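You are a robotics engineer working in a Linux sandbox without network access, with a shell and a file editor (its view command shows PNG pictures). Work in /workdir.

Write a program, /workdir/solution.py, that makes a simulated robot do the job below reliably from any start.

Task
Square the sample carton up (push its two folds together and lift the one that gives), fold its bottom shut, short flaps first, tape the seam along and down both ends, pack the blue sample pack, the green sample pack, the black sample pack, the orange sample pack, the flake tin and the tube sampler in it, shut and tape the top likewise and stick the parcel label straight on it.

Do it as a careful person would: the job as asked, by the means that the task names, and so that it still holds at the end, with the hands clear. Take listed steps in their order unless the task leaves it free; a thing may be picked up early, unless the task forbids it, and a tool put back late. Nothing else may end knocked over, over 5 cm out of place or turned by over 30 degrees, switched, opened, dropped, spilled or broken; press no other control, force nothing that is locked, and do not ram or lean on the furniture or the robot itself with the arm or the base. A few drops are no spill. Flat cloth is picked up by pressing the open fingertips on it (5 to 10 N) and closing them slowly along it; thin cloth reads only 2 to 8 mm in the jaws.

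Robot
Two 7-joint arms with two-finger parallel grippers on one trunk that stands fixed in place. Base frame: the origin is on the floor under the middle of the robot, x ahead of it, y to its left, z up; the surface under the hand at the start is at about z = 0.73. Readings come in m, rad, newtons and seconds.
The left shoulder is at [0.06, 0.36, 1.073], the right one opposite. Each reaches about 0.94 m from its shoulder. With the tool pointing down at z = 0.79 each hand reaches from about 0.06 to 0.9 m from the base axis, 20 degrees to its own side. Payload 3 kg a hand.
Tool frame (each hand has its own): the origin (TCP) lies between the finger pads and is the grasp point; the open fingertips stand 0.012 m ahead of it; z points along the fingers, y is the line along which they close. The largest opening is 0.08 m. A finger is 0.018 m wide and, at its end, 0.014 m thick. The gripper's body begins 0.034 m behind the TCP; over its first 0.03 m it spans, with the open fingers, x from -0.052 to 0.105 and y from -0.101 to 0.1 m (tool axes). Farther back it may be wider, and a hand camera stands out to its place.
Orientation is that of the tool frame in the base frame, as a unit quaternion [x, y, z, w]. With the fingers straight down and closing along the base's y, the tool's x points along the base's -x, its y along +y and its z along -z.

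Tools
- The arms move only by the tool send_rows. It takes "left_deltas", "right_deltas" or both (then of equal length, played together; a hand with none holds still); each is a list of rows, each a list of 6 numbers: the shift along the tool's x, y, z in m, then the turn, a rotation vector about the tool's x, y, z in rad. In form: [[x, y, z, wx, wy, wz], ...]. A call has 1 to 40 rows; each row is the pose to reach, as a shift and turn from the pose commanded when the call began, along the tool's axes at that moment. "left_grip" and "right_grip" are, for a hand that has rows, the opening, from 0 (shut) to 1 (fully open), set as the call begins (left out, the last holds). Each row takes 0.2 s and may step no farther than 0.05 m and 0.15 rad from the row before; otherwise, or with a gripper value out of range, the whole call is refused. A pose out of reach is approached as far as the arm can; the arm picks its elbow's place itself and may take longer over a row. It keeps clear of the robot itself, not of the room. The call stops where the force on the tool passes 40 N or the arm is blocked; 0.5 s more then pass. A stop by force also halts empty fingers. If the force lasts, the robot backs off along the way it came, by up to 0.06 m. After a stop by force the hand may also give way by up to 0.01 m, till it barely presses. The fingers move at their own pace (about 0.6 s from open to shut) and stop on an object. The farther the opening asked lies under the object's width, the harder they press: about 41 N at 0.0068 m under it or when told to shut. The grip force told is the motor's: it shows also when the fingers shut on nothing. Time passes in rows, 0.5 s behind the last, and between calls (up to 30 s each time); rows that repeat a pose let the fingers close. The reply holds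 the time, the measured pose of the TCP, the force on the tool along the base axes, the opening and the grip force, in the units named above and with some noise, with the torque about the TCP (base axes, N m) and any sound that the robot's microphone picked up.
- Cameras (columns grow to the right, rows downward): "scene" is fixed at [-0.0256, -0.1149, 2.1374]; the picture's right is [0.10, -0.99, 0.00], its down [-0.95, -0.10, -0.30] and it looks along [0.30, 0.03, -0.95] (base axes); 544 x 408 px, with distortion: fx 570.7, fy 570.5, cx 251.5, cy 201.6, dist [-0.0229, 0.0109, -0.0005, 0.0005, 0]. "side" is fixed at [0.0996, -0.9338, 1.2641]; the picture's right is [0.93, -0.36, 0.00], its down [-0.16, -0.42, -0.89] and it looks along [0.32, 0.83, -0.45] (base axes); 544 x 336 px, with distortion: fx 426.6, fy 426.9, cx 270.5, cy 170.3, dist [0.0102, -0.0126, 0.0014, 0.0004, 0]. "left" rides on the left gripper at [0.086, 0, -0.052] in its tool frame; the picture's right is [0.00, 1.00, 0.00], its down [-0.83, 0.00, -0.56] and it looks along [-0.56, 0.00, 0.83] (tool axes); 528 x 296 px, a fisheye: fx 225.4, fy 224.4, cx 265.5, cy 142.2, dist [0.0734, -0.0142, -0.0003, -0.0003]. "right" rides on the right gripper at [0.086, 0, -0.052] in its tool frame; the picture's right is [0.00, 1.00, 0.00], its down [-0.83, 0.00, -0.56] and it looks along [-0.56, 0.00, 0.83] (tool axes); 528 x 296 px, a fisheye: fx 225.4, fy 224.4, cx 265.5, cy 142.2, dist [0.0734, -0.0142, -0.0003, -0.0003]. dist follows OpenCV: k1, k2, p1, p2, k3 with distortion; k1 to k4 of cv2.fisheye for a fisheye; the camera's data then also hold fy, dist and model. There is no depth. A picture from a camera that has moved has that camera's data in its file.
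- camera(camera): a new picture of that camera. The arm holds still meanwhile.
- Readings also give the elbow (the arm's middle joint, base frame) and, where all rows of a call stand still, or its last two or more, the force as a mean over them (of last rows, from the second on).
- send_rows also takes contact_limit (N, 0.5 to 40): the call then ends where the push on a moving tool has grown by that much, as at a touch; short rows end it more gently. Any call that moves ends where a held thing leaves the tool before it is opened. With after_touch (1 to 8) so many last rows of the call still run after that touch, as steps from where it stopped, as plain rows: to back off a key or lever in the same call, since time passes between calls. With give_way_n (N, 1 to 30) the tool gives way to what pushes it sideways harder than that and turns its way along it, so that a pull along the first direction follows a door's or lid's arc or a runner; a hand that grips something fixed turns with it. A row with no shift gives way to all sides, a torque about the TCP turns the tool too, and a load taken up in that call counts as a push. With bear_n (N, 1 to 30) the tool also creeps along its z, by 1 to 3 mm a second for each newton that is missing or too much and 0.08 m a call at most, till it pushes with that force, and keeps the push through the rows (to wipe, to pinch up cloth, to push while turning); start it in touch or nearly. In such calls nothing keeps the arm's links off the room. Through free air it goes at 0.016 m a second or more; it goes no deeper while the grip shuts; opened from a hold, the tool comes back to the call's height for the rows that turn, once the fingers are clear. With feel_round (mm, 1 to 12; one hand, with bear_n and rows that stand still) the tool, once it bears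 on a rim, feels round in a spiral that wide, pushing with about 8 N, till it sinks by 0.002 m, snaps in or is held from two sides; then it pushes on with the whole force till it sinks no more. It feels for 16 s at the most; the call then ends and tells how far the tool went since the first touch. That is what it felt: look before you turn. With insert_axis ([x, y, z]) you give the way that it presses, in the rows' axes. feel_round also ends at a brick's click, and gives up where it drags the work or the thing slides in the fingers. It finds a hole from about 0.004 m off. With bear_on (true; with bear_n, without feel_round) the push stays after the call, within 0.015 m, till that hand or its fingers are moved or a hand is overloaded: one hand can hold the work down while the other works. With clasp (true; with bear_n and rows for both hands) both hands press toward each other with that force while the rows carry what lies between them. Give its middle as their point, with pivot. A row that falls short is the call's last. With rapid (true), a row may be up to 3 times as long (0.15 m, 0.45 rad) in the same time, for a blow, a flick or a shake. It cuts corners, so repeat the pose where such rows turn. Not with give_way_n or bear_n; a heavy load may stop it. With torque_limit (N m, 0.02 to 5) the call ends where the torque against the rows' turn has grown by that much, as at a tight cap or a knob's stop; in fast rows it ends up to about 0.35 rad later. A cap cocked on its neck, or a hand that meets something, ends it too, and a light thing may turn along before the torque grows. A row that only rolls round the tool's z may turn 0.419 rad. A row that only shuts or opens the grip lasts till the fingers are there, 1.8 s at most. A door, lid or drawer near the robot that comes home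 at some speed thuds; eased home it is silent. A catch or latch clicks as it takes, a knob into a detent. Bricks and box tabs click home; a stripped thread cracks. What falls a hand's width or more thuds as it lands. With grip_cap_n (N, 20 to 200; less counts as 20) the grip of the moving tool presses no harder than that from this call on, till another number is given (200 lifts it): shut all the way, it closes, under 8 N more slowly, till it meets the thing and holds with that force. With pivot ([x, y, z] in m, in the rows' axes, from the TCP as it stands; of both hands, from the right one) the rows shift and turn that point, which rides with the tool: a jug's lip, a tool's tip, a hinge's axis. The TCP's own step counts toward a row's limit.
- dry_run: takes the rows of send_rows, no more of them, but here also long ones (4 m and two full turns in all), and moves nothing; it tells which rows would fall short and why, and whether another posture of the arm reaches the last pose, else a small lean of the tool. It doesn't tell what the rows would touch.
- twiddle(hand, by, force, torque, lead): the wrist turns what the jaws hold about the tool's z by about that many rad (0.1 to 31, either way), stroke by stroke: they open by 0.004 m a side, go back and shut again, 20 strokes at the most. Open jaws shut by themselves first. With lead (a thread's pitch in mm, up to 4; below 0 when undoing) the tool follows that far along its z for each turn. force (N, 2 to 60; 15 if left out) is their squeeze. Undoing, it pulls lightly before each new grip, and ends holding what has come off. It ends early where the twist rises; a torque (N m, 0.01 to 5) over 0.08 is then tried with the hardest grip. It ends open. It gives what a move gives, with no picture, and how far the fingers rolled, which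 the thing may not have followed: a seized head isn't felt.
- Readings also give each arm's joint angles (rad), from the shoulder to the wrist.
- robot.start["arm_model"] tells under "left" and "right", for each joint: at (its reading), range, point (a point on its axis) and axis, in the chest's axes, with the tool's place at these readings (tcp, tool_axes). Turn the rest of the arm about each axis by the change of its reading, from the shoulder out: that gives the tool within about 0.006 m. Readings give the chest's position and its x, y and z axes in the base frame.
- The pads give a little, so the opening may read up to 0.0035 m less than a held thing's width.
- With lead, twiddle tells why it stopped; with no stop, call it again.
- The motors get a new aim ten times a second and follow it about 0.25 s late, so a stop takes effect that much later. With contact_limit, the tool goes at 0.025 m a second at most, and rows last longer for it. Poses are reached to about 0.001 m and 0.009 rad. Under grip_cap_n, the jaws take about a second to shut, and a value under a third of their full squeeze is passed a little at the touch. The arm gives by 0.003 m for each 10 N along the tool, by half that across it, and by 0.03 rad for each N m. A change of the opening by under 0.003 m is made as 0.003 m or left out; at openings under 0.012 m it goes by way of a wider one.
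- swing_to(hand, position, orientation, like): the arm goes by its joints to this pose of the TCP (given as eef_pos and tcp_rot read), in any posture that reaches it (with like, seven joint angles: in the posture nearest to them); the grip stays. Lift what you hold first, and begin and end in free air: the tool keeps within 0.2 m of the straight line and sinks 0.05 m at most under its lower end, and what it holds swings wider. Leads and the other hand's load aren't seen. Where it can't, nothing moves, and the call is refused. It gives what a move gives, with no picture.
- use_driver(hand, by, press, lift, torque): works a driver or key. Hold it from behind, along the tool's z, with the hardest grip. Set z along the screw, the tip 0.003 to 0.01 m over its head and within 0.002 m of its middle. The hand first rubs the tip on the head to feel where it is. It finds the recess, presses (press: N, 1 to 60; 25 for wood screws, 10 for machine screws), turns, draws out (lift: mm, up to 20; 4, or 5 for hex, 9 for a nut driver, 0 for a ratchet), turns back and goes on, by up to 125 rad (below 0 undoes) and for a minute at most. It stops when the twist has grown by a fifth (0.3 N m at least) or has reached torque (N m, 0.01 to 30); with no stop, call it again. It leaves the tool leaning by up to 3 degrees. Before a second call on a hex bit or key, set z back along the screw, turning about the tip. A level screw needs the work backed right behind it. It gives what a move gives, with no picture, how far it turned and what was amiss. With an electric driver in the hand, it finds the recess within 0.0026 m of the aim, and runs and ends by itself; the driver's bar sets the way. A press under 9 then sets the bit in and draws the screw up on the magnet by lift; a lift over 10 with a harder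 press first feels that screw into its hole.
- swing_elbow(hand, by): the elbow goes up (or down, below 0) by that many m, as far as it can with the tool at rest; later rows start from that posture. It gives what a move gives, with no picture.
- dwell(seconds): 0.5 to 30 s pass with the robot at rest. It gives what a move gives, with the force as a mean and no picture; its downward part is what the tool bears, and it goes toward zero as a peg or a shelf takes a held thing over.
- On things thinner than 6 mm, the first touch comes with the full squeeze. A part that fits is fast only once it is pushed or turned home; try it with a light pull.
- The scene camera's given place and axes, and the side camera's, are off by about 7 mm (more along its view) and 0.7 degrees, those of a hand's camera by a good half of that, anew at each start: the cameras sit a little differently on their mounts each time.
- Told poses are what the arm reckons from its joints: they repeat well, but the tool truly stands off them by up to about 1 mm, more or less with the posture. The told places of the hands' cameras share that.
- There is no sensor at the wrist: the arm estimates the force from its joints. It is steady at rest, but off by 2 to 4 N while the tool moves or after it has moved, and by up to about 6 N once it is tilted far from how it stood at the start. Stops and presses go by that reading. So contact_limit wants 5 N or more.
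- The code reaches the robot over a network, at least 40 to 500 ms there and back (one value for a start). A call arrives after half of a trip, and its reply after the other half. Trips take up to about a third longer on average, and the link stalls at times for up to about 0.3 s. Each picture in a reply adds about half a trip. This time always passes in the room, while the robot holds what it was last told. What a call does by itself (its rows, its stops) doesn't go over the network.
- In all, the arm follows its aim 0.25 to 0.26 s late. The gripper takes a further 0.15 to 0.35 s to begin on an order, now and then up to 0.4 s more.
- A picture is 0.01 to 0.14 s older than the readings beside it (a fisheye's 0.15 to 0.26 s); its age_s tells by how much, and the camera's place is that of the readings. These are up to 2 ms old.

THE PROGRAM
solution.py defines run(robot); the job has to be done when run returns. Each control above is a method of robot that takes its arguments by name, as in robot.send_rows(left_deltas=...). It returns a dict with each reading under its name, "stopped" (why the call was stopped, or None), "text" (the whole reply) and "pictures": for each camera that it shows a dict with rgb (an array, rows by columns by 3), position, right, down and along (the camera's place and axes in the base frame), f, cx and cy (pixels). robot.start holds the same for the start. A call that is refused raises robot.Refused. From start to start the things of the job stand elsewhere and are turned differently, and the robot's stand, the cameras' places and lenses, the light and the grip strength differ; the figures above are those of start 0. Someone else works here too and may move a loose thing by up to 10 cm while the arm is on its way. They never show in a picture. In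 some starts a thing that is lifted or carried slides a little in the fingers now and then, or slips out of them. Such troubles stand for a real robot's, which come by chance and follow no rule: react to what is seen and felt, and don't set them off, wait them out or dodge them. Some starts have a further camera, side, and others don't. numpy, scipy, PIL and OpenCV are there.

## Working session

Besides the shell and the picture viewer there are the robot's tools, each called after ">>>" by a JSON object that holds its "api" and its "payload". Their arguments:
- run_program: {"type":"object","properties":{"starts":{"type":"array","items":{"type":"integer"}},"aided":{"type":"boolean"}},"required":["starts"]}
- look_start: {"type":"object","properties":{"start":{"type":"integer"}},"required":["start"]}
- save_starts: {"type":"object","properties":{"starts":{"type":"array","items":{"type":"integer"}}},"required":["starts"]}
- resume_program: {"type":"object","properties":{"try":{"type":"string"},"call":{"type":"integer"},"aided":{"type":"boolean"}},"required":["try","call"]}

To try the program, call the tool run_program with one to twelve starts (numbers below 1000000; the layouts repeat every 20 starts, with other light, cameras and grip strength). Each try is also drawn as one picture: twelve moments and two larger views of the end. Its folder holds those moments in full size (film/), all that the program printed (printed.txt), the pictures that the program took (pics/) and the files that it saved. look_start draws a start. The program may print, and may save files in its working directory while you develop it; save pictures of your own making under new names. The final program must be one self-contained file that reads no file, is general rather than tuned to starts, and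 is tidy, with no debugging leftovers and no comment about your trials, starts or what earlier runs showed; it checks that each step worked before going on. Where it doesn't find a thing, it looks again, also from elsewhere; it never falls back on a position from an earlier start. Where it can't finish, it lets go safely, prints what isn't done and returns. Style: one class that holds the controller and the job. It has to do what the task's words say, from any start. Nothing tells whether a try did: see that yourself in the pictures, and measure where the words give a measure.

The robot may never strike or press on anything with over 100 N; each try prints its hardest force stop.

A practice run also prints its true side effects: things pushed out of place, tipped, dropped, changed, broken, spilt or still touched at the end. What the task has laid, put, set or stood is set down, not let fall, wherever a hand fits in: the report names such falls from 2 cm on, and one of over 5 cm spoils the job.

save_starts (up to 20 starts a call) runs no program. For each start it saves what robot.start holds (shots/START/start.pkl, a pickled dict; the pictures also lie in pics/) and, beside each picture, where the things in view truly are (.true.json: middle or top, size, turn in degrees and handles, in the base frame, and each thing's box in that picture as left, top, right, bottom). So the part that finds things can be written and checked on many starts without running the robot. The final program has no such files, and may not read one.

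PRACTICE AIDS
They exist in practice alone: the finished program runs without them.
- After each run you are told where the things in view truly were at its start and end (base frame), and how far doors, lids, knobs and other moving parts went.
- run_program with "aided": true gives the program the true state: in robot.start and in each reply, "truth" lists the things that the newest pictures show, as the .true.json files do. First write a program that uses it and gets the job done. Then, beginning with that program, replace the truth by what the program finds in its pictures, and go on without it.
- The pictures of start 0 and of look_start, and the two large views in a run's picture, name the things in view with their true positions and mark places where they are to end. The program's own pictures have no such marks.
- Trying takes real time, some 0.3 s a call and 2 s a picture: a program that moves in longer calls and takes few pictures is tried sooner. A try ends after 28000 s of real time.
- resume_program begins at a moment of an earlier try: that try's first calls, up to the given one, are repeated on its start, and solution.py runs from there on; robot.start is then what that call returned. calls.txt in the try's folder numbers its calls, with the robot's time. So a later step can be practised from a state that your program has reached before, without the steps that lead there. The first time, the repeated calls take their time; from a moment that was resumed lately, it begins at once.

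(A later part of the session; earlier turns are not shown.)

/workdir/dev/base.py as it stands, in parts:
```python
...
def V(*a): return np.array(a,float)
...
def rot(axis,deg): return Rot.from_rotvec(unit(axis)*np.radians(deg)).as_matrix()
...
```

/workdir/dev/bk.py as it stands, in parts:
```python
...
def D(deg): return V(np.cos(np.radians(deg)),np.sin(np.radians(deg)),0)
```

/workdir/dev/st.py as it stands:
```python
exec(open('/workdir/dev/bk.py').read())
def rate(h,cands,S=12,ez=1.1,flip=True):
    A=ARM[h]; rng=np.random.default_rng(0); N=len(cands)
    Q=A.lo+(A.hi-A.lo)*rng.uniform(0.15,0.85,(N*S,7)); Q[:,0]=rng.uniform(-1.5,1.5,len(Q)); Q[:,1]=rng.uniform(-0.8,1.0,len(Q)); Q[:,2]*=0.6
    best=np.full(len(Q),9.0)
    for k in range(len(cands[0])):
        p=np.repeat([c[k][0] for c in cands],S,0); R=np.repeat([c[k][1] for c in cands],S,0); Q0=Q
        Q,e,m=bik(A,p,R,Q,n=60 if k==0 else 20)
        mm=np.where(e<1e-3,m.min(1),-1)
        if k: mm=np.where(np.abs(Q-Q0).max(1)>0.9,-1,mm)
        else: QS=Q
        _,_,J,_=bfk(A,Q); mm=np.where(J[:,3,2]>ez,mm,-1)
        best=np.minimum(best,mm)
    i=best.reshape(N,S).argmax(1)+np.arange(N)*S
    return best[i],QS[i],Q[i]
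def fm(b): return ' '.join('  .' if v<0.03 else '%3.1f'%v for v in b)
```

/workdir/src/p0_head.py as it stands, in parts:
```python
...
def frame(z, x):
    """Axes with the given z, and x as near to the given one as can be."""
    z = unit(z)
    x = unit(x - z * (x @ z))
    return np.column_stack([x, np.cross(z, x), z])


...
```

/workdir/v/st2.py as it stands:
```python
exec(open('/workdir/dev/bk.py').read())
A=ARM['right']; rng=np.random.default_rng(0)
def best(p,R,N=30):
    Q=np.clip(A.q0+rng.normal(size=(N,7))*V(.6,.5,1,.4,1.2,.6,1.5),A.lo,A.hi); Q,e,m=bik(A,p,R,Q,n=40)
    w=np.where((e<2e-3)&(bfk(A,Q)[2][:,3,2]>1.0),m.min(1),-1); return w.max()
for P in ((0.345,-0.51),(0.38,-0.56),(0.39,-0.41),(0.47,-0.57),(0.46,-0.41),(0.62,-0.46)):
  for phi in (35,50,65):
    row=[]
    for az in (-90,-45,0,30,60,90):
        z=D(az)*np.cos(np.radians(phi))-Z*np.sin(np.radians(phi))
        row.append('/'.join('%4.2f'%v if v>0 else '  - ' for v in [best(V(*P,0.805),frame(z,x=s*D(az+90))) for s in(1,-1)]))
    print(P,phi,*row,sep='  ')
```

```bash
cd /workdir/dev; for f in e2.py e4.py e10.py e15.py e17.py e18.py e22.py e23.py e24.py e25.py e26.py e27.py e29.py; do echo "#### $f"; cat $f; done
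```

```text
#### e2.py
def run(robot):
    b=B(robot)
    c=b.truth['sample carton']; a=np.radians(c['yaw']); u=V(np.cos(a),np.sin(a),0); v=np.cross(Z,u); o=V(*c['centre'][:2],0.73)
    print(u,v)
    RL=frame(-Z,x=-u); RR=rot(v,-10)@frame(-Z,x=u); print(RR)
    tipL=o-u*(0.115+0.016); tipR=o+u*(0.275+0.017)-v*0.02
    def T(tip,R): return tip-R[:,2]*0.012
    b.both([(T(tipL+Z*0.15,RL),RL)],[(T(tipR+Z*0.15,RR),RR)],gl=0.8,gr=0.4)
    b.both([(T(tipL+Z*0.03,RL),RL)],[(T(tipR+Z*0.03,RR),RR)],hold=2); b.rep('above')
    b.go('left',T(tipL-Z*0.005,RL),contact_limit=6); b.rep('Ltouch')
    b.go('left',b.pose('left')[0]+Z*0.002,hold=2); b.rep('Lup')
    b.go('right',T(tipR+Z*0.004,RR),contact_limit=6,hold=2); b.rep('Rdown')
    b.pic('right','r0'); b.pic('left','l0')
    for k in range(12):
        b.go('right',b.cmd['right'][0]-u*0.002,hold=2); b.rep(f'push{k}'); b.tr('wall')
        if b.force('right')@u>12: break
    b.pic('side','s0'); b.pic('right','r1')
    p0=b.cmd['right'][0]
    for th in (3,6,10,15,22,30,45,60,75,90):
        t=np.radians(th); R=rot(v,-10)@frame(-Z,x=u)
        b.go('right',p0+0.16*(u*(np.cos(t)-1)+Z*np.sin(t)),step=0.008,hold=2); b.rep(f'th{th}'); b.tr('wall')
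        if th in(15,45,90): b.pic('side',f's{th}'); b.pic('right',f'r{th}')
#### e4.py
def run(robot):
    b=B(robot)
    b.pic('side')
    b.go('left',b.cmd['left'][0]+V(0,0.02,0.01),step=0.005,hold=3)
    b.go('left',b.cmd['left'][0]+V(0,0.03,0.03),step=0.02)
    b.go('left',b.cmd['left'][0]+V(0,0.25,0.15),step=0.03)
    def th(): return b.truth['sample carton left wall']['now']
    c=b.truth['sample carton']; a=np.radians(c['yaw']); u=V(np.cos(a),np.sin(a),0)
    t0=np.radians(th()); p0=b.cmd['right'][0]
    def arc(d,ex=0):
        t=np.radians(d); return p0+0.16*(u*(np.cos(t)-np.cos(t0))+Z*(np.sin(t)-np.sin(t0)))-Z*ex
    for d in (110,115,120,125,130,135,140,145,150):
        b.go('right',arc(d,0.002),step=0.005,hold=2); b.rep(f'th{d}',['right']); print('   ',th(),b.truth['sample carton']['centre'])
    b.pic('side','s1')
    for d in (145,140,130,120,110):
        b.go('right',arc(d,0.0),step=0.005,hold=2); b.rep(f'th{d}',['right']); print('   ',th(),b.truth['sample carton']['centre'])
    for k in range(4):
        b.go('right',b.cmd['right'][0]+V(0,-0.015,0.012),step=0.005,hold=3); b.rep('b',['right']); print('   ',th(),b.truth['sample carton']['centre'])
    b.go('right',b.cmd['right'][0]+V(0,-0.05,0.1))
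    b.take(robot.dwell(seconds=3)); print('   ',th(),b.truth['sample carton']['centre'])
    b.pic('side','s2')
#### e10.py
def run(robot):
    b=B(robot)
    b.pic('side'); c=b.T('sample carton'); print(c, b.ang())
    a=np.radians(c['yaw']); u=V(np.cos(a),np.sin(a),0); v=np.cross(Z,u); o=V(*c['centre'][:2],0.73)
    t=b.T('back bottom flap'); print(t)
    g=V(*t['centre'])-v*0.02
    R=frame(v,x=u)
    b.go('right',g+Z*0.13+v*0.05-u*0.1,rot(u,-60)@R,grip=0.4); b.go('right',g+Z*0.11-u*0.1,R); b.go('right',g-v*0.04-u*0.05+Z*0.1,R);b.go('right',g-v*0.06,R,hold=2); b.rep('pre',['right']); print(b.last['right_joint angles'])
    b.go('right',g,R,step=0.015,hold=2); b.grip('right',0,n=6); b.rep('pinch',['right']); print(b.ang())
    b.pic('side','s0')
    # carton centre rides with the hand
    cc=o+Z*0.083; d=g-cc
    W=V(0.46,-0.11,0.73)
    for k,(th,zz) in enumerate(((0,0.03),(30,0.09),(60,0.11),(90,0.09))):
        Q=rot(u,-th); b.go('right',cc+Z*zz+Q@d,Q@R,step=0.02,turn=0.1,hold=3); b.rep(f'th{th}',['right']); b.pic('side',f's{k+1}'); print(b.ang(),b.T('sample carton'))
    Q=rot(u,-90); cc=o+Z*0.1305
    b.go('right',cc+Z*0.002+Q@d,Q@R,step=0.01,hold=3); b.rep('down',['right']); b.grip('right',0.4)
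    b.go('right',b.cmd['right'][0]+Z*0.1); b.pic('side','s5'); print(b.ang()); 
    print(b.T('sample carton'),b.T('back wall'))
#### e15.py
def run(robot):
    b=B(robot)
    o,e,n=carton(b); print(o,e,b.ang()); E=np.c_[e,n,Z]
    def st(tag): print(tag,b.ang(),'FL',(b.force('left')@E).round(1),'FR',(b.force('right')@E).round(1),b.last['stopped'] or '')
    def side(d,pts,ln):
        R=lean(d,ln,d); return [tcp(o+d*s+Z*z,R) for s,z in pts]
    def two(d,pts,ln,**kw): return b.both(side(d,pts,ln),side(-d,pts,ln),**kw)
    def arc(w,ths,r=0.05): return [(w-r*np.sin(t)+0.013*np.cos(t),0.004+r*np.cos(t)+0.006*np.sin(t)) for t in np.radians(ths)]
    two(n,[(0.12,0.15)],20,gl=0.6,gr=0.6)
    two(n,[(0.055,0.11),(0.055,0.062)],20,step=0.02)
    two(n,[(0.09,0.055),(0.115,0.04),(0.13,0.02),(0.135,0.0),(0.13,-0.01)],20,step=0.008,hold=5); st('spread')
    two(n,[(0.135,0.13)],20,hold=2); st('rest'); o,e,n=carton(b); print(o,e)
    two(e,[(0.15,0.14),(0.14,0.055)],15)
    two(e,[(0.1,0.05),(0.08,0.04),(0.072,0.02),(0.072,0.0)],15,step=0.008,hold=3); st('short')
    for z in (-0.01,-0.016,-0.022,-0.028):
        two(e,[(0.074,z)],15,step=0.004,hold=3); st(f'short{z}')
    b.pic('side','s0')
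    two(e,[(0.09,0.06),(0.14,0.14)],15,hold=2); st('rest'); o,e,n=carton(b); print(o,e)
    RH=frame(-Z,x=n)
    b.both([tcp(o+n*0.035+Z*0.12,RH)],side(-n,[(0.2,0.14)],30),gl=1)
    b.go('left',*tcp(o+n*0.035+Z*0.04,RH)); b.go('left',*tcp(o+n*0.035,RH),step=0.008,hold=3); st('held'); b.pic('side','s1')
    b.way('right',side(-n,[(0.18,0.03)],30))
    for ths in ((-45,-30,-15,0),(15,30,45),(60,75,85),(90,93)):
        b.way('right',side(-n,arc(0.08,ths),30),step=0.008,hold=3); st(f'A{ths[-1]}')
    b.pic('side','s2')
    b.way('left',[tcp(o+n*0.045+Z*0.09,RH)]+side(n,[(0.2,0.12),(0.18,0.03)],30),grip=0.6); st('pre'); o,e,n=carton(b); print(o,e)
    for ths in ((-45,-30,-15,0),(15,30,45),(60,75,85),(90,93)):
        b.way('left',side(n,arc(0.08,ths),30),step=0.008,hold=3); st(f'B{ths[-1]}')
    b.pic('side','s3'); b.take(robot.dwell(seconds=10))
    two(n,[(0.05,0.05),(0.1,0.14)],30,hold=3); st('rest'); b.pic('side','s4')
    b.go('right',V(0.42,-0.40,1.0),DOWN); b.pic('scene','c0'); b.pic('left','l0')
    o,e,n=carton(b); print(o,e)
#### e17.py
def run(robot):
    b=B(robot)
    o,e,n=carton(b); print(o,e,b.ang()); E=np.c_[e,n,Z]
    def st(tag): print(tag,b.ang(),'FL',(b.force('left')@E).round(1),'FR',(b.force('right')@E).round(1),b.last['stopped'] or '')
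    def two(d,pts,ln,**kw): return b.both(side(o,d,pts,ln),side(o,-d,pts,ln),**kw)
    two(e,[(0.14,0.14)],15); two(n,[(0.18,0.14),(0.17,0.035)],0)
    two(n,[(0.13,0.04),(0.11,0.045),(0.093,0.06)],0,step=0.008,hold=3); st('0')
    for th in (5,10,15,20,25,30,40):
        two(n,arc(0.08,(th,),0.06),min(th,25),step=0.002,hold=3); st(th)
        if b.last['stopped']: return
    two(n,arc(0.08,(60,75,85,90),0.045),30,step=0.006,hold=3); st(90)
    two(n,arc(0.08,(94,),0.045),30,step=0.006,hold=3); st(94)
    b.pic('side','s3'); b.take(robot.dwell(seconds=8))
    two(n,[(0.05,0.05),(0.1,0.14)],30,hold=3); st('rest'); b.pic('side','s4')
    b.go('right',V(0.42,-0.40,1.0),DOWN); b.pic('scene','c0'); b.pic('left','l0')
    o,e,n=carton(b); print(o,e)
#### e18.py
def run(robot):
    b=B(robot)
    o,e,n=carton(b); print(o,e,b.ang()); E=np.c_[e,n,Z]
    def st(tag): print(tag,b.ang(),'FL',(b.force('left')@E).round(1),'FR',(b.force('right')@E).round(1),b.last['stopped'] or '')
    RL=lean(-e,15,-e)
    b.go('left',*tcp(o-e*0.085+Z*0.1,RL),grip=0.7); b.go('left',*tcp(o-e*0.085+Z*0.012,RL),step=0.008,hold=1)
    b.go('left',hold=12,bear_n=15,bear_on=True); st('bear'); print((b.pose('left')[0]-o)@E)
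    b.pic('scene'); g=b.truth['red tape gun']; a=np.radians(g['yaw']); ex=V(np.cos(a),np.sin(a),0); ey=np.cross(Z,ex); H=V(*g['handles'][0])
    G0=np.column_stack([ex,ey,Z]); R=frame(-Z,x=-ex); p=H+G0@PG
    b.go('right',p+Z*0.07,R,grip=0.6); b.go('right',p,R,step=0.015,hold=3)
    b.grip('right',0,n=7)
    b.way('right',[(p+Z*0.07,R),(p+V(0.1,0.03,0.3),R)],step=0.02,hold=2); b.rep('up',['right']); b.pic('right','h0')
    rol=o+e*0.15
    b.go('right',*gunpose(rol+Z*0.08-n*0.05,e,92),step=0.03,turn=0.1,hold=2); b.rep('up45',['right']); print(b.last['right_joint angles'])
    rol=o+e*0.14-Z*0.05
    b.way('right',[gunpose(rol+Z*0.08,e,92),gunpose(rol,e,92)],step=0.02,hold=3); f0=b.force('right'); b.pic('side','s0'); b.pic('right','h1'); st('near')
    for k in range(12):
        rol=rol-e*0.002; b.go('right',*gunpose(rol,e,92),hold=3); f=(b.force('right')-f0)@E; print((rol-o)@E,f.round(1))
        if f[0]>5: break
    b.pic('side','s1'); b.pic('right','h2'); print(tapes(b))
    for k in range(4):
        rol=rol+Z*0.0125; b.go('right',*gunpose(rol,e,92),step=0.003,hold=3); f=(b.force('right')-f0)@E; print((rol-o)@E,f.round(1))
    b.pic('side','s2'); b.pic('right','h3'); b.pic('left','l3'); print(tapes(b),b.ang())
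#### e22.py
def run(robot):
    b=B(robot)
    o=V(0.451,-0.12,0.9115); e=V(np.cos(np.radians(49)),np.sin(np.radians(49)),0); n=np.cross(Z,e); E=np.c_[e,n,Z]
    def rol():
        p,R=b.pose('right'); G=R@frame(-Z,x=-X).T; return p-G@(PG-ROL)
    def st(tag): print(tag,((rol()-o)@E).round(4),'FR',(b.force('right')@E).round(1),b.last['stopped'] or '')
    def press(d,F,way=None):
        kw=dict(bear_n=F,insert_axis=[float(v) for v in b.cmd['right'][1].T@d])
        return b.way('right',way,step=0.007,**kw) if way else b.go('right',hold=12,**kw)
    RL=frame(lean(n,30,n)[:,2],x=-e)
    def hold(s):
        b.go('left',*tcp(o+e*s+n*0.02+Z*0.05,RL)); b.go('left',*tcp(o+e*s+n*0.02+Z*0.01,RL),step=0.01,hold=1); b.go('left',hold=12,bear_n=20,bear_on=True)
    hold(-0.05)
    for pt,z in ((92,-0.08),(102,-0.07),(115,-0.06)):
        b.go('right',*gunpose(o+e*0.14+Z*z,e,pt),step=0.02,hold=2); st(('free',pt))
        b.go('right',*gunpose(o+e*0.121+Z*z,e,pt),step=0.004,hold=2); st('on')
        b.go('right',*gunpose(o+e*0.121+Z*(z+0.035),e,pt),step=0.007,hold=2); st('rolled')
    b.go('right',*gunpose(o+e*0.15-Z*0.025,e,100),step=0.01); st('off')
    b.go('right',*gunpose(o+e*0.15+Z*0.06,e,90),step=0.02); st('off')
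    b.go('left',b.pose('left')[0]+Z*0.04); b.go('left',b.pose('left')[0]+n*0.2)
    b.way('right',[gunpose(o+Z*0.06,e,60),gunpose(o-e*0.145+Z*0.05,e,35)]); st('over')
    hold(0.07)
    b.go('right',*gunpose(o-e*0.145-Z*0.005,e,35),step=0.02,hold=2); st('free')
    press(e,7); st('bear')
    s=(rol()-o)@e; press(e,7,[gunpose(o+e*s-Z*0.055,e,35)]); st('down')
    s=(rol()-o)@e
    for pt in (44,48,52,56):
        b.go('right',*gunpose(o+e*s-Z*0.055,e,pt),turn=0.05,hold=2); st(pt)
        if 'snap' in b.last['text']: break
    b.go('right',*gunpose(o-e*0.16-Z*0.05,e,45),step=0.01); b.go('right',*gunpose(o-e*0.16+Z*0.1,e,60),step=0.02,hold=2); b.pic('side','s0')
    b.go('left',b.pose('left')[0]+Z*0.06); b.go('left',*tcp(o+e*0.27+Z*0.02,frame(-Z,x=-e)@rot(Y,0)));b.go('left',*tcp(o+e*0.3+Z*0.04,lean(e,35,-e))); b.pic('left','l0')
#### e23.py
def run(robot):
    b=B(robot)
    o=V(0.454,-0.123,0.9115); e=V(np.cos(np.radians(50)),np.sin(np.radians(50)),0); n=np.cross(Z,e); E=np.c_[e,n,Z]
    def rol():
        p,R=b.pose('right'); G=R@frame(-Z,x=-X).T; return p-G@(PG-ROL)
    def st(tag): print(tag,((rol()-o)@E).round(4),'FR',(b.force('right')@E).round(1),b.last['stopped'] or '')
    def press(d,F,way=None):
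        kw=dict(bear_n=F,insert_axis=[float(v) for v in b.cmd['right'][1].T@d])
        return b.way('right',way,step=0.007,**kw) if way else b.go('right',hold=12,**kw)
    RL=frame(lean(n,30,n)[:,2],x=-e)
    def hold(s):
        b.go('left',*tcp(o+e*s+n*0.02+Z*0.05,RL)); b.go('left',*tcp(o+e*s+n*0.02+Z*0.01,RL),step=0.01,hold=1); b.go('left',hold=12,bear_n=20,bear_on=True)
    b.go('left',*tcp(o+e*0.28+Z*0.1,lean(e,55,-e))); b.pic('left','l0')
    b.go('left',*tcp(o+e*0.15+Z*0.1,RL))
    hold(0.07)
    b.go('right',*gunpose(o-e*0.138-Z*0.008,e,35),step=0.02,hold=2); st('free'); f0=b.force('right')@e
    s=-0.134
    for k in range(8):
        s+=0.002; b.go('right',*gunpose(o+e*s-Z*0.008,e,35),hold=2); st('s')
        if f0-b.force('right')@e>5: break
    for z in (-0.03,-0.06):
        b.go('right',*gunpose(o+e*s+Z*z,e,35),step=0.007,hold=2); st('w')
    for pt in (40,44,48,52,56):
        b.go('right',*gunpose(o+e*s-Z*0.06,e,pt),turn=0.05,hold=2); st(pt)
        if 'snap' in b.last['text']: break
    b.go('right',*gunpose(o-e*0.16-Z*0.05,e,45),step=0.01); b.go('right',*gunpose(o-e*0.16+Z*0.1,e,60),step=0.02,hold=2); b.pic('side','s0')
#### e24.py
def run(robot):
    b=B(robot)
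    b.go('left',b.pose('left')[0]+Z*0.06); b.go('left',V(0.45,0.2,1.05))
    a=np.radians(-8); ex=V(np.cos(a),np.sin(a),0); ey=np.cross(Z,ex); H=V(0.414,-0.408,0.759)
    G0=np.column_stack([ex,ey,Z]); R=frame(-Z,x=-ex); p=H+G0@PG
    b.go('right',b.pose('right')[0]+V(0.12,0,0)); b.go('right',p+Z*0.25+X*0.05,R,turn=0.1); b.go('right',p+Z*0.012,R,step=0.03,hold=2); b.rep('above',['right'])
    b.go('right',p-Z*0.001,R,step=0.003,hold=2); b.rep('down',['right']); b.grip('right',0.7); b.go('right',p+Z*0.15)
    L=V(0.47,-0.57,0.805)
    R=frame(V(np.cos(1.0),0,-np.sin(1.0)),x=Y)
    b.go('right',L+V(-0.02,0,0.12),frame(-Z,x=Y),grip=1); b.pic('right','h0')
    b.go('right',L+V(-0.03,0,0.06),R); b.pic('right','h1'); b.pic('side','s1'); print(b.last['right_joint angles'])
    b.go('right',L-R[:,2]*0.03,R,grip=0.5); b.pic('right','h2'); b.pic('side','s2'); print(b.T('parcel label'),b.T('red tape gun'))
#### e25.py
def run(robot):
    b=B(robot)
    def lab(tag,name=None):
        b.pic('side',name or 'tmp'); t=b.T('parcel label'); print(tag,t and {k:v for k,v in t.items() if k not in('name','box')},b.force('right'),b.last['right_opening'])
    tip=V(0.49,-0.57,0.805); R=frame(V(np.cos(1.0),0,-np.sin(1.0)),x=Y)
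    b.go('right',*tcp(tip-R[:,2]*0.04,R),grip=0.7,hold=2); b.go('right',*tcp(tip,R),step=0.01,hold=2); b.pic('right','h0')
    b.grip('right',0,n=6); lab('shut','s0'); b.pic('right','h1')
    b.go('right',*tcp(tip+V(-0.005,0,0.03),R),step=0.005,hold=2); lab('up3','s1')
    b.go('right',*tcp(tip+V(0.0,0,0.07),R),step=0.005,hold=2); lab('up7','s2')
    b.go('right',*tcp(tip+V(0.0,0,0.15),R),step=0.01,hold=2); lab('up15','s3'); b.pic('right','h2')
#### e26.py
def run(robot):
    b=B(robot)
    o=V(0.456,-0.124,0.9138); e=V(np.cos(np.radians(49)),np.sin(np.radians(49)),0); n=np.cross(Z,e); E=np.c_[e,n,Z]
    def lab(tag):
        b.pic('left',tag); t=b.T('parcel label'); print(tag,t and ((V(*t['centre'])-o)@E,t['yaw'],t['tilt'],np.array(t['foot_top_z'])-o[2]),(b.force('right')@E).round(1),b.last['right_opening'])
    b.swing('left',o+n*0.17+Z*0.09,lean(n,40,n)); b.grip('left',1,n=1)
    ph=np.radians(60); R=frame(e*np.cos(ph)-Z*np.sin(ph),x=n); end=o+e*0.057+n*0.042
    def at(deg,r=0.094,dz=0): t=np.radians(deg); return tcp(end+r*(-e*np.cos(t)+Z*np.sin(t))+Z*dz,R)
    b.go('right',b.pose('right')[0]+Z*0.12); b.go('right',*at(66,dz=0.03),hold=4); lab('a')
    b.go('right',*at(66,dz=-0.002),step=0.006,hold=2); lab('b')
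    b.way('right',[at(55),at(45),at(35)],step=0.008,hold=2); lab('c')
    b.way('right',[at(25),at(15),at(6,0.092)],step=0.008,hold=2); lab('d')
    b.go('right',b.cmd['right'][0]+Z*0.004,grip=0.15,hold=4); lab('e')
    b.go('right',b.cmd['right'][0]-e*0.03+Z*0.003,step=0.004,hold=2); lab('f')
    b.go('right',b.cmd['right'][0]-e*0.02+Z*0.05,step=0.006,hold=2); lab('g')
#### e27.py
def D(deg): return V(np.cos(np.radians(deg)),np.sin(np.radians(deg)),0)
def view(T,az,tilt,d):
    R=lean(D(az),tilt,D(az)); return T-R@CAM_R[:,2]*d-R@CAM_P,R
def run(robot):
    b=B(robot); out=[]
    def shot(c,tag):
        o=b.take(robot.camera(camera=c)); out.append((tag,c,o['pictures'][c],o.get('truth')))
    b.both([(V(0.3,0.6,1.1),DOWN)],[(V(0.3,-0.65,1.1),DOWN)],hold=1)
    for c in('scene','side'):
        if c in robot.start['pictures']: shot(c,'park')
    l=V(*b.truth['parcel label']['centre'][:2],0.76); TL=l+V(-0.03,0.78,0); TR=l+V(-0.02,0.06,0); C=l+V(-0.02,0.43,-0.03)
    for k,(al,ar,tilt,d) in enumerate(((180,180,0,0.3),(255,110,0,0.3),(110,255,0,0.3),(110,255,-30,0.28))):
        b.both([view(TL,al,tilt,d)],[view(TR,ar,tilt,d)],hold=1,turn=0.14); shot('left',k); shot('right',k)
    b.both([view(C,100,0,0.42)],[view(C,265,0,0.42)],hold=1); shot('left','c'); shot('right','c')
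    pickle.dump({'shots':out,'truth':b.truth},open('survey.pkl','wb'))
#### e29.py
def run(robot):
    b=B(robot)
    o,e,n=carton(b); print(o,e,b.ang()); E=np.c_[e,n,Z]; W=V(*o[:2],0.73)
    def st(tag): print(tag,'pL',(b.pose('left')[0]-W)@E,'pR',(b.pose('right')[0]-W)@E,'FL',(b.force('left')@E).round(1),'FR',(b.force('right')@E).round(1),b.last['stopped'] or '')
    def hand(sg,gap,c,th=-60):
        r=rot(n,th)@Z; R=frame(-(sg*n+r),x=sg*n)
        return c+sg*n*(0.0833+0.015+gap),R
    def two(args,**kw): return b.both([hand(1,*a) for a in args],[hand(-1,*a) for a in args],**kw)
    for k,(z0,off,zm,z1) in enumerate(((0.131,V(0,0,0),0.185,0.1183),(0.1183,-e*0.015+Z*0.02,0.185,0.0575))):
        c=W+Z*z0
        if k==0:
            b.swing('left',*hand(1,0.05,c+Z*0.15)); b.swing('right',*hand(-1,0.05,c+Z*0.15))
        two([(0.04,c+off+Z*0.03),(0.012,c+off)],gl=0.7,gr=0.7,hold=1)
        two([(0.002,c+off)],step=0.004,hold=1); st('near')
        b.both([(None,None)],[(None,None)],hold=8,bear_n=8,clasp=True); st('clasp')
        H={h:b.cmd[h] for h in('left','right')}
        def carry(way,**kw): return b.both(*[[(p+Q@(H[h][0]-c),Q@H[h][1]) for p,Q in way] for h in('left','right')],**kw)
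        way=[(c+Z*0.01,np.eye(3))]
        for t in range(6,91,6):
            Q=rot(n,t); hz=(0.054,0.131) if k==0 else (0.1183,0.1183); he=(0.1183,0.1183) if k==0 else (0.131,0.0575)
            low=min((Q@(e*a+Z*z))[2] for a in(-he[0],he[1]) for z in(hz[0],-hz[1]))
            way.append((W+Z*(0.012-low),Q))
        carry(way,hold=1,bear_n=8,clasp=True); st('turned')
        b.pic('side',f's{k}'); print(b.T('sample carton'),b.ang())
        carry([(W+Z*z1,rot(n,90))],step=0.005,hold=2,bear_n=8,clasp=True); st('down')
        b.both([(b.cmd['left'][0]+n*0.015,None)],[(b.cmd['right'][0]-n*0.015,None)],step=0.005)
        b.both([(b.cmd['left'][0]+n*0.03+Z*0.04,None)],[(b.cmd['right'][0]-n*0.03+Z*0.04,None)])
        b.pic('side',f't{k}'); print(b.T('sample carton'),b.T('inside'),b.ang()); print(b.last['left_joint angles'],b.last['right_joint angles'])
```

View /workdir/start0/pics/000_scene.png

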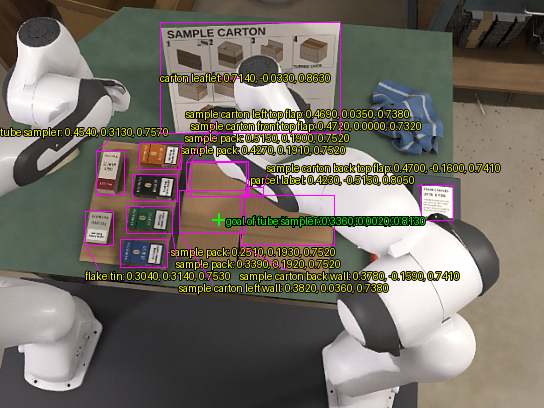

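View /workdir/start0/pics/000_side.png

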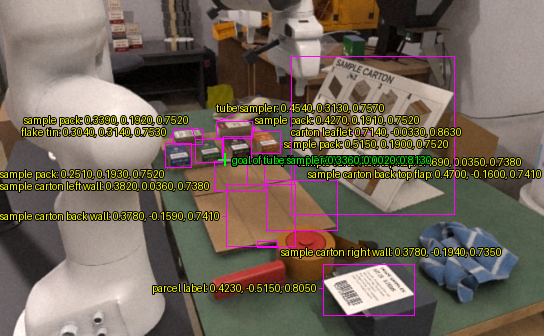

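```bash
cd /workdir/dev; cat st1.py st2.py off.py e30.py e31.py e32.py; python3 -c "
import pickle,numpy as np
s=pickle.load(open('/workdir/shots/0/start.pkl','rb'))
print(s.keys()); 
for k,v in s['arm_model']['left'].items(): print(k,np.round(v,3).tolist())
"
```

```text
exec(open('/workdir/dev/bk.py').read())
import sys
A=ARM['right']; rng=np.random.default_rng(0)
def gp(rol,f,pitch,fwd,tilt):
    G=rot(np.cross(Z,f),pitch)@np.column_stack([f,Z,np.cross(f,Z)])
    return rol+G@(PG-ROL),G@lean(-X,tilt,X if fwd else -X)
PT=[(0.131,-0.06,89),(0.131,0.01,85),(0.05,0.013,70),(-0.04,0.013,55),(-0.125,0.013,42),(-0.131,-0.06,42),(-0.131,-0.06,51)]
Ws=[(0.42,-0.05),(0.5,-0.05),(0.58,-0.05),(0.66,-0.05)]; PS=list(range(-180,180,15)); S=14
for fwd,tilt in ((0,0),(1,0),(1,25)):
  print('fwd',fwd,'tilt',tilt); print('            ',' '.join('%4d'%p for p in PS))
  for W in Ws:
   for zr in (0.9115,0.835):
    P=[[gp(V(*W,zr)+D(ps)*s+Z*z,D(ps),pt,fwd,tilt) for ps in PS] for s,z,pt in PT]
    Q=A.lo+(A.hi-A.lo)*rng.uniform(0.15,0.85,(len(PS)*S,7)); Q[:,0]=rng.uniform(-1.5,1.5,len(Q)); Q[:,1]=rng.uniform(-0.8,1.2,len(Q))
    best=np.full(len(Q),9.0)
    for k,row in enumerate(P):
        p=np.repeat([r[0] for r in row],S,0); R=np.repeat([r[1] for r in row],S,0); Q0=Q
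        Q,e,m=bik(A,p,R,Q,n=60 if k==0 else 20)
        mm=np.where(e<1e-3,m.min(1),-1)
        if k: mm=np.where(np.abs(Q-Q0).max(1)>0.9,-1,mm)
        _,_,J,_=bfk(A,Q); mm=np.where((J[:,3,2]>0.88)&(J[:,5,2]>0.85),mm,-1)
        best=np.minimum(best,mm)
    b=best.reshape(len(PS),S).max(1)
    print(W,'B' if zr>0.9 else 'T',' '.join('   .' if v<0.03 else '%4.1f'%v for v in b))
exec(open('/workdir/dev/st.py').read())
be=np.radians(35); T0=range(-90,1,15)
def hand(W,ax,half,sg,th):
    r=rot(ax,th)@Z; R=frame(-(sg*ax*np.cos(be)+r*np.sin(be)),x=sg*ax*np.sin(be)-r*np.cos(be))
    return W+Z*0.14+sg*ax*(half+0.015),R
print(list(T0))
for W in ((0.42,-0.08),(0.5,-0.08),(0.57,-0.08)):
  for kind,ps in (('n',-20),('n',0),('n',15),('n',30),('n',45),('e',45),('e',60),('e',90)):
    ax=D(ps+90) if kind=='n' else D(ps); half=0.083 if kind=='n' else 0.118
    print(W,kind,'%3d'%ps,*['  | '+h[0]+' '+fm(rate(h,[[hand(V(*W,0.73),ax,half,sg,t0+t) for t in range(0,91,15)] for t0 in T0])[0]) for h,sg in(('left',1),('right',-1))])
exec(open('/workdir/dev/base.py').read()); exec(open('/workdir/dev/cam.py').read())
def L(run,n): 
    import glob
    return pickle.load(open(glob.glob(f'/workdir/runs/{run}_*/p_{n}.pkl')[0],'rb'))['pic']
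def topview(pic,x0,x1,y0,y1,z,res=0.0005,g=0.02):
    # image right = +x, image up = +y
    im=plan(pic,V(x0,y1,z),X,-Y,int((x1-x0)/res),int((y1-y0)/res),res)[...,::-1].copy()
    for x in np.arange(np.ceil(x0/g)*g,x1,g):
        u=int(round((x-x0)/res)); cv2.line(im,(u,0),(u,im.shape[0]),(255,255,0),1) if 0 else None; cv2.putText(im,'%.2f'%x,(u-14,10),0,0.35,(0,255,255),1)
        for y in np.arange(np.ceil(y0/g)*g,y1,g):
            v=int(round((y1-y)/res)); cv2.circle(im,(u,v),1,(255,255,0),-1); cv2.putText(im,'%.2f'%y,(0,v+4),0,0.35,(0,255,255),1)
    return im
exec(open('/workdir/dev/kin.py').read())
S0=pickle.load(open('/workdir/shots/0/start.pkl','rb'))
ARM={h:Arm(S0['arm_model'][h],np.array(S0['chest position'])) for h in('left','right')}
def track(h,poses,q=None,sub=6):
    A=ARM[h]; q=A.q0.copy() if q is None else q; p,R=A.fk(q)[:2]; out=[]
    for p1,R1 in poses:
        w=rv(R.T@R1); worst=0
        for k in range(1,sub+1):
            q,e,m=A.ik(p+(p1-p)*k/sub,R@Rot.from_rotvec(w*k/sub).as_matrix(),q,n=25); worst=max(worst,e)
        out.append((q,worst,m)); p,R=p1,R1
    return out
def run(robot):
    b=B(robot)
    o,e,n=carton(b); print(o,e,b.ang()); E=np.c_[e,n,Z]; W=V(*o[:2],0.73)
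    def st(tag): print(tag,'pL',(b.pose('left')[0]-W)@E,'pR',(b.pose('right')[0]-W)@E,'FL',(b.force('left')@E).round(1),'FR',(b.force('right')@E).round(1),b.last['stopped'] or '')
    def hand(sg,gap,c,be,th=0):
        r=rot(n,th)@Z; be=np.radians(be); R=frame(-(sg*n*np.cos(be)+r*np.sin(be)),x=sg*n*np.sin(be)-r*np.cos(be))
        return c+sg*n*(0.0833+0.012*np.cos(be)+0.009*np.sin(be)+gap),R
    def two(args,**kw): return b.both([hand(1,*a) for a in args],[hand(-1,*a) for a in args],**kw)
    c=W+Z*0.155
    swing(b,'left',*hand(1,0.05,c+Z*0.15,45)); swing(b,'right',*hand(-1,0.05,c+Z*0.15,45))
    for be,g,F in ((45,0.7,18),(45,0.0,8),(25,0.7,8),(10,0.7,8),(0,0.7,8)):
        two([(0.02,c,be)],gl=g,gr=g,hold=1)
        two([(0.002,c,be)],step=0.004,hold=1)
        b.both([(None,None)],[(None,None)],hold=8,bear_n=F,clasp=True)
        p={h:b.cmd[h][0] for h in('left','right')}
        b.both([(p['left']+Z*0.015,None)],[(p['right']+Z*0.015,None)],step=0.004,hold=2,bear_n=F,clasp=True); st((be,g,F))
        b.pic('side'); print(b.T('sample carton')['centre'])
        b.both([(p['left'],None)],[(p['right'],None)],step=0.004,hold=1,bear_n=F,clasp=True)
        two([(0.02,c,be)],step=0.005)
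def run(robot):
    b=B(robot); b.take=lambda o,t=b.take: t({**o,'text':''}) and o
    o,e,n=carton(b); E=np.c_[e,n,Z]; o=o-e*0.06-n*0.05
    swing(b,'right',o+Z*0.1,frame(-Z,x=-n))
    R0=frame(-Z,x=-n); R1=frame(-Z,x=-e); sg=1
    for name,g,R in [('y%d'%a,0.4,rot(e,a)@R0) for a in(25,32,38,45,55)]+[('x%d'%a,0,rot(e,a)@R1) for a in(45,60,70)]:
        b.go('right',o+Z*0.035,R,grip=g); b.go('right',o+Z*0.022,step=0.005,hold=2); f0=b.force('right')
        b.go('right',o,step=0.004,contact_limit=8); b.go('right',b.cmd['right'][0]-Z*0.003,hold=2); f1=b.force('right')-f0
        b.pic('side'); c0=V(*b.T('sample carton')['centre'])
        b.go('right',b.cmd['right'][0]+e*0.01*sg,step=0.002,hold=0); f2=b.force('right')-f0; sg=-sg
        b.pic('side'); c1=V(*b.T('sample carton')['centre']); o=o+(c1-c0)
        print(name,'z',round(b.pose('right')[0][2]-o[2],4),(f1@E).round(1),(f2@E).round(1),'moved',(c1-c0)@E)
        b.go('right',b.cmd['right'][0]+Z*0.02)
def run(robot):
    b=B(robot)
    o,e,n=carton(b); E=np.c_[e,n,Z]; W=V(*o[:2],0.73)
    def st(tag):
        b.pic('side'); c=b.T('sample carton')
        print(tag,'pL',(b.pose('left')[0]-W)@E,'pR',(b.pose('right')[0]-W)@E,'FL',(b.force('left')@E).round(1),'FR',(b.force('right')@E).round(1),((V(*c['centre'])-W)@E).round(3),c['tilt'])
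    def hand(sg,gap,c,be,th=30):
        r=rot(n,th)@Z; be=np.radians(be); R=frame(-(sg*n*np.cos(be)+r*np.sin(be)),x=sg*n*np.sin(be)-r*np.cos(be))
        return c+sg*n*(0.0833+0.012*np.cos(be)+0.009*np.sin(be)+gap),R
    def two(args,**kw): return b.both([hand(1,*a) for a in args],[hand(-1,*a) for a in args],**kw)
    c=W+Z*0.15
    swing(b,'left',*hand(1,0.05,c+Z*0.15,45)); swing(b,'right',*hand(-1,0.05,c+Z*0.15,45))
    for be in (45,30):
        two([(0.02,c,be)],gl=0.7,gr=0.7,hold=1)
        two([(0.002,c,be),(-0.002,c,be)],step=0.004,hold=2); st('sq')
        two([(-0.002,c+e*0.01,be)],step=0.002,hold=2); st('e')
        two([(-0.002,c+e*0.01+Z*0.015,be)],step=0.002,hold=2); st('z')
        two([(-0.002,c,be)],step=0.002,hold=2); st('back')
        two([(0.02,c,be)],step=0.005)
dict_keys(['stopped', 'text', 't', 'left_eef_pos', 'left_tcp_rot', 'left_ft_force', 'left_moment', 'left_opening', 'left_grip_force', 'left_joint angles', 'left_elbow', 'right_eef_pos', 'right_tcp_rot', 'right_ft_force', 'right_moment', 'right_opening', 'right_grip_force', 'right_joint angles', 'right_elbow', 'chest position', 'chest axes', 'pictures', 'arm_model'])
at [0.059, -0.307, 0.087, 2.46, 0.032, 0.989, 0.125]
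range [[-2.862, 2.862], [-1.728, 1.728], [-2.862, 2.862], [0.105, 3.037], [-2.862, 2.862], [-0.576, 3.124], [-3.648, 2.077]]
point [[0.06, 0.36, 0.0], [0.06, 0.36, 0.0], [-0.035, 0.366, 0.301], [0.042, 0.354, 0.326], [0.405, 0.306, 0.183], [0.405, 0.306, 0.183], [0.492, 0.295, 0.076]]
axis [[0.0, 0.0, -1.0], [0.059, 0.998, 0.0], [0.302, -0.018, -0.953], [0.141, 0.99, 0.026], [-0.828, 0.104, 0.551], [0.124, 0.992, -0.0], [0.001, 0.0, 1.0]]Traceback (most recent call last):
  File "<string>", line 5, in <module>
    for k,v in s['arm_model']['left'].items(): print(k,np.round(v,3).tolist())
                                                       ~~~~~~~~^^^^^
    return _wrapfunc(a, 'round', decimals=decimals, out=out)
    return _wrapit(obj, method, *args, **kwds)
    result = getattr(arr, method)(*args, **kwds)
numpy._core._exceptions._UFuncOutputCastingError: Cannot cast ufunc 'multiply' output from dtype('float64') to dtype('bool') with casting rule 'same_kind'
```

```bash
cd /workdir/dev; cat > st3.py <<'E'
exec(open('/workdir/dev/st.py').read())
import sys
def hand(W,ax,half,sg,th,be,cs):
    r=rot(ax,th)@Z; R=frame(-(sg*ax*np.cos(be)+r*np.sin(be)),x=cs*(sg*ax*np.sin(be)-r*np.cos(be)))
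    return W+Z*0.15+sg*ax*(half+0.015),R
T0=list(range(-180,180,30))
print(T0)
for be in (0,12):
 be=np.radians(be)
 for W in ((0.42,-0.08),(0.5,-0.08),(0.57,-0.08)):
  for kind,ps in (('n',0),('n',15),('n',30),('e',45),('e',60),('e',75),('e',90)):
    ax=D(ps+90) if kind=='n' else D(ps); half=0.083 if kind=='n' else 0.118
    print(round(np.degrees(be)),W,kind,'%3d'%ps,*['  | '+h[0]+' '+fm(rate(h,[[hand(V(*W,0.73),ax,half,sg,t0+t,be,-1) for t in range(0,181,20)] for t0 in T0],ez=1.0)[0]) for h,sg in(('left',1),('right',-1))])
E
time python3 st3.py
```

```text
[-180, -150, -120, -90, -60, -30, 0, 30, 60, 90, 120, 150]
0 (0.42, -0.08) n   0   | l 0.6 0.6 0.6 0.4   .   . 0.1   .   .   . 0.1 0.5   | r 0.5 0.5 0.5 0.3   .   .   .   .   .   . 0.3 0.4
0 (0.42, -0.08) n  15   | l 0.4 0.4 0.4 0.4 0.4 0.1   .   .   . 0.1   . 0.2   | r 0.7 0.7 0.7 0.3   .   .   .   .   . 0.1 0.3 0.6
0 (0.42, -0.08) n  30   | l 0.3 0.3 0.3 0.3 0.4 0.3 0.1   .   . 0.2   . 0.2   | r 0.9 0.9 0.7 0.3   .   .   .   .   . 0.1 0.4 0.7
0 (0.42, -0.08) e  45   | l 0.9 0.8 0.5   .   .   .   .   .   . 0.1 0.4 0.7   | r   .   .   .   .   .   .   .   .   .   .   .   .
0 (0.42, -0.08) e  60   | l 1.0 1.0 0.6 0.1   .   .   .   .   . 0.1 0.3 0.7   | r 0.1 0.1 0.1 0.1 0.1   .   .   .   .   .   .   .
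0 (0.42, -0.08) e  75   | l 0.8 0.8 0.7 0.2   .   .   .   .   . 0.0 0.2 0.5   | r 0.2 0.2 0.2 0.2   .   .   .   .   .   . 0.1 0.2
0 (0.42, -0.08) e  90   | l 0.5 0.5 0.5 0.4   .   .   .   .   .   . 0.1 0.4   | r 0.5 0.5 0.5 0.4   .   .   .   .   . 0.1 0.3 0.4
0 (0.5, -0.08) n   0   | l 0.8 0.8 0.8 0.3   .   .   .   .   .   . 0.2 0.5   | r 0.7 0.7 0.7 0.2   .   .   .   .   . 0.0 0.2 0.6
0 (0.5, -0.08) n  15   | l 0.6 0.6 0.6 0.6 0.3   .   .   .   .   . 0.1 0.3   | r 0.9 0.9 0.7 0.2   .   .   .   .   . 0.1 0.3 0.6
0 (0.5, -0.08) n  30   | l 0.3 0.4 0.5 0.5 0.5 0.3 0.0   .   . 0.1   . 0.1   | r 0.9 0.9 0.6 0.1   .   .   .   .   . 0.1 0.4 0.7
0 (0.5, -0.08) e  45   | l 0.6 0.6 0.3   .   .   .   .   .   . 0.1 0.4 0.6   | r 0.1 0.1 0.2 0.2 0.2 0.1   .   .   . 0.1   . 0.1
0 (0.5, -0.08) e  60   | l 0.9 0.9 0.5   .   .   .   .   .   . 0.1 0.4 0.7   | r 0.3 0.3 0.3 0.3 0.2   .   .   .   .   .   . 0.2
0 (0.5, -0.08) e  75   | l 1.0 1.0 0.6 0.1   .   .   .   .   . 0.1 0.3 0.6   | r 0.5 0.5 0.5 0.4   .   .   .   .   .   . 0.1 0.4
0 (0.5, -0.08) e  90   | l 0.7 0.7 0.7 0.2   .   .   .   .   .   . 0.2 0.5   | r 0.7 0.7 0.7 0.2   .   .   .   .   . 0.1 0.3 0.6
0 (0.57, -0.08) n   0   | l 0.9 0.9 0.6 0.1   .   .   .   .   .   . 0.2 0.5   | r 0.9 0.9 0.6 0.1   .   .   .   .   . 0.1 0.3 0.6
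0 (0.57, -0.08) n  15   | l 0.7 0.7 0.8 0.5   .   .   . 0.1   . 0.0 0.1 0.4   | r 1.0 0.9 0.5   .   .   .   .   .   . 0.1 0.3 0.7
0 (0.57, -0.08) n  30   | l 0.4 0.5 0.6 0.5 0.4 0.2   .   .   . 0.1   . 0.2   | r 0.8 0.8 0.4   .   .   .   .   .   . 0.2 0.4 0.7
0 (0.57, -0.08) e  45   | l   .   .   .   .   .   .   .   .   .   .   .   .   | r 0.3 0.3 0.3 0.3 0.4 0.3   .   .   . 0.1   . 0.2
0 (0.57, -0.08) e  60   | l 0.7 0.7 0.3   .   .   .   .   .   . 0.1 0.4 0.7   | r 0.5 0.5 0.5 0.5 0.1   .   .   .   .   . 0.1 0.3
0 (0.57, -0.08) e  75   | l 0.9 0.9 0.5   .   .   .   .   .   . 0.1 0.3 0.7   | r 0.7 0.7 0.7 0.3   .   .   .   .   .   . 0.1 0.4
0 (0.57, -0.08) e  90   | l 0.9 1.0 0.6 0.1   .   .   .   .   .   . 0.2 0.5   | r 0.9 0.9 0.6 0.1   .   .   .   .   . 0.1 0.3 0.6
12 (0.42, -0.08) n   0   | l 0.5 0.5 0.5 0.3   .   .   .   .   .   . 0.1 0.4   | r 0.3 0.3 0.3 0.3   .   .   .   .   . 0.1 0.2 0.3
12 (0.42, -0.08) n  15   | l 0.4 0.4 0.4 0.4 0.1   .   .   .   .   . 0.0 0.3   | r 0.6 0.6 0.6 0.3   .   .   .   .   . 0.1 0.4 0.5
12 (0.42, -0.08) n  30   | l 0.1 0.1 0.1 0.1 0.1 0.1   .   .   . 0.2   . 0.1   | r 0.8 0.8 0.7 0.3   .   .   .   .   . 0.2 0.3 0.7
12 (0.42, -0.08) e  45   | l 0.7 0.8 0.5   .   .   .   .   .   . 0.1 0.4 0.6   | r   .   .   .   .   .   .   .   .   .   .   .   .
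12 (0.42, -0.08) e  60   | l 0.9 0.9 0.5 0.1   .   .   .   .   . 0.1 0.4 0.6   | r 0.0 0.0 0.1   . 0.1   .   .   .   .   .   .   .
12 (0.42, -0.08) e  75   | l 0.6 0.6 0.6 0.1   .   .   .   .   . 0.1 0.2 0.5   | r 0.2 0.2 0.2 0.1   .   .   .   .   .   . 0.2 0.2
12 (0.42, -0.08) e  90   | l 0.5 0.5 0.5 0.3   .   .   .   .   .   . 0.1 0.4   | r 0.3 0.3 0.3 0.3   .   .   .   .   . 0.1 0.3 0.3
12 (0.5, -0.08) n   0   | l 0.7 0.7 0.6 0.1   .   .   .   .   . 0.1 0.2 0.4   | r 0.6 0.6 0.6 0.2   .   .   .   .   . 0.1 0.3 0.5
12 (0.5, -0.08) n  15   | l 0.5 0.6 0.6 0.4   .   .   .   .   .   . 0.1 0.3   | r 0.8 0.8 0.6 0.2   .   .   .   .   . 0.1 0.3 0.6
12 (0.5, -0.08) n  30   | l 0.2 0.2 0.2 0.2 0.2 0.1   .   .   . 0.1   . 0.2   | r 0.8 0.9 0.6 0.1   .   .   .   .   . 0.2 0.4 0.6
12 (0.5, -0.08) e  45   | l 0.5 0.6 0.3   .   .   .   .   .   . 0.1 0.4 0.4   | r 0.1 0.1 0.1 0.1 0.1 0.0   .   .   . 0.1   . 0.1
12 (0.5, -0.08) e  60   | l 0.8 0.8 0.4   .   .   .   .   .   . 0.1 0.4 0.6   | r 0.2 0.2 0.2 0.2   .   .   .   .   .   .   . 0.1
12 (0.5, -0.08) e  75   | l 0.9 0.9 0.5   .   .   .   .   .   . 0.1 0.3 0.6   | r 0.4 0.4 0.4 0.3   .   .   .   .   . 0.0 0.2 0.4
12 (0.5, -0.08) e  90   | l 0.7 0.7 0.6 0.1   .   .   .   .   . 0.0 0.2 0.4   | r 0.6 0.6 0.6 0.2   .   .   .   .   . 0.1 0.3 0.5
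12 (0.57, -0.08) n   0   | l 0.9 0.9 0.5   .   .   .   .   .   . 0.0 0.2 0.5   | r 0.8 0.8 0.6 0.1   .   .   .   .   . 0.1 0.3 0.5
12 (0.57, -0.08) n  15   | l 0.6 0.7 0.7 0.2   .   .   .   .   .   . 0.1 0.3   | r 0.8 0.9 0.5   .   .   .   .   .   . 0.1 0.3 0.6
12 (0.57, -0.08) n  30   | l 0.2 0.2 0.2 0.2 0.2   .   .   .   .   . 0.0 0.2   | r 0.7 0.7 0.4   .   .   .   .   .   . 0.1 0.4 0.6
12 (0.57, -0.08) e  45   | l   .   .   .   .   .   .   .   .   .   .   .   .   | r 0.3 0.3 0.3 0.3 0.3   .   .   .   .   .   . 0.2
12 (0.57, -0.08) e  60   | l 0.6 0.6 0.2   .   .   .   .   .   . 0.1 0.4 0.5   | r 0.4 0.4 0.4 0.4   .   .   .   .   .   .   . 0.3
12 (0.57, -0.08) e  75   | l 0.8 0.8 0.4   .   .   .   .   .   . 0.1 0.3 0.6   | r 0.6 0.6 0.6 0.2   .   .   .   .   . 0.0 0.2 0.5
12 (0.57, -0.08) e  90   | l 0.8 0.9 0.5   .   .   .   .   .   . 0.1 0.2 0.5   | r 0.8 0.8 0.6 0.1   .   .   .   .   . 0.1 0.3 0.5
real	0m28.786s
user	0m28.492s
sys	0m0.084s
```

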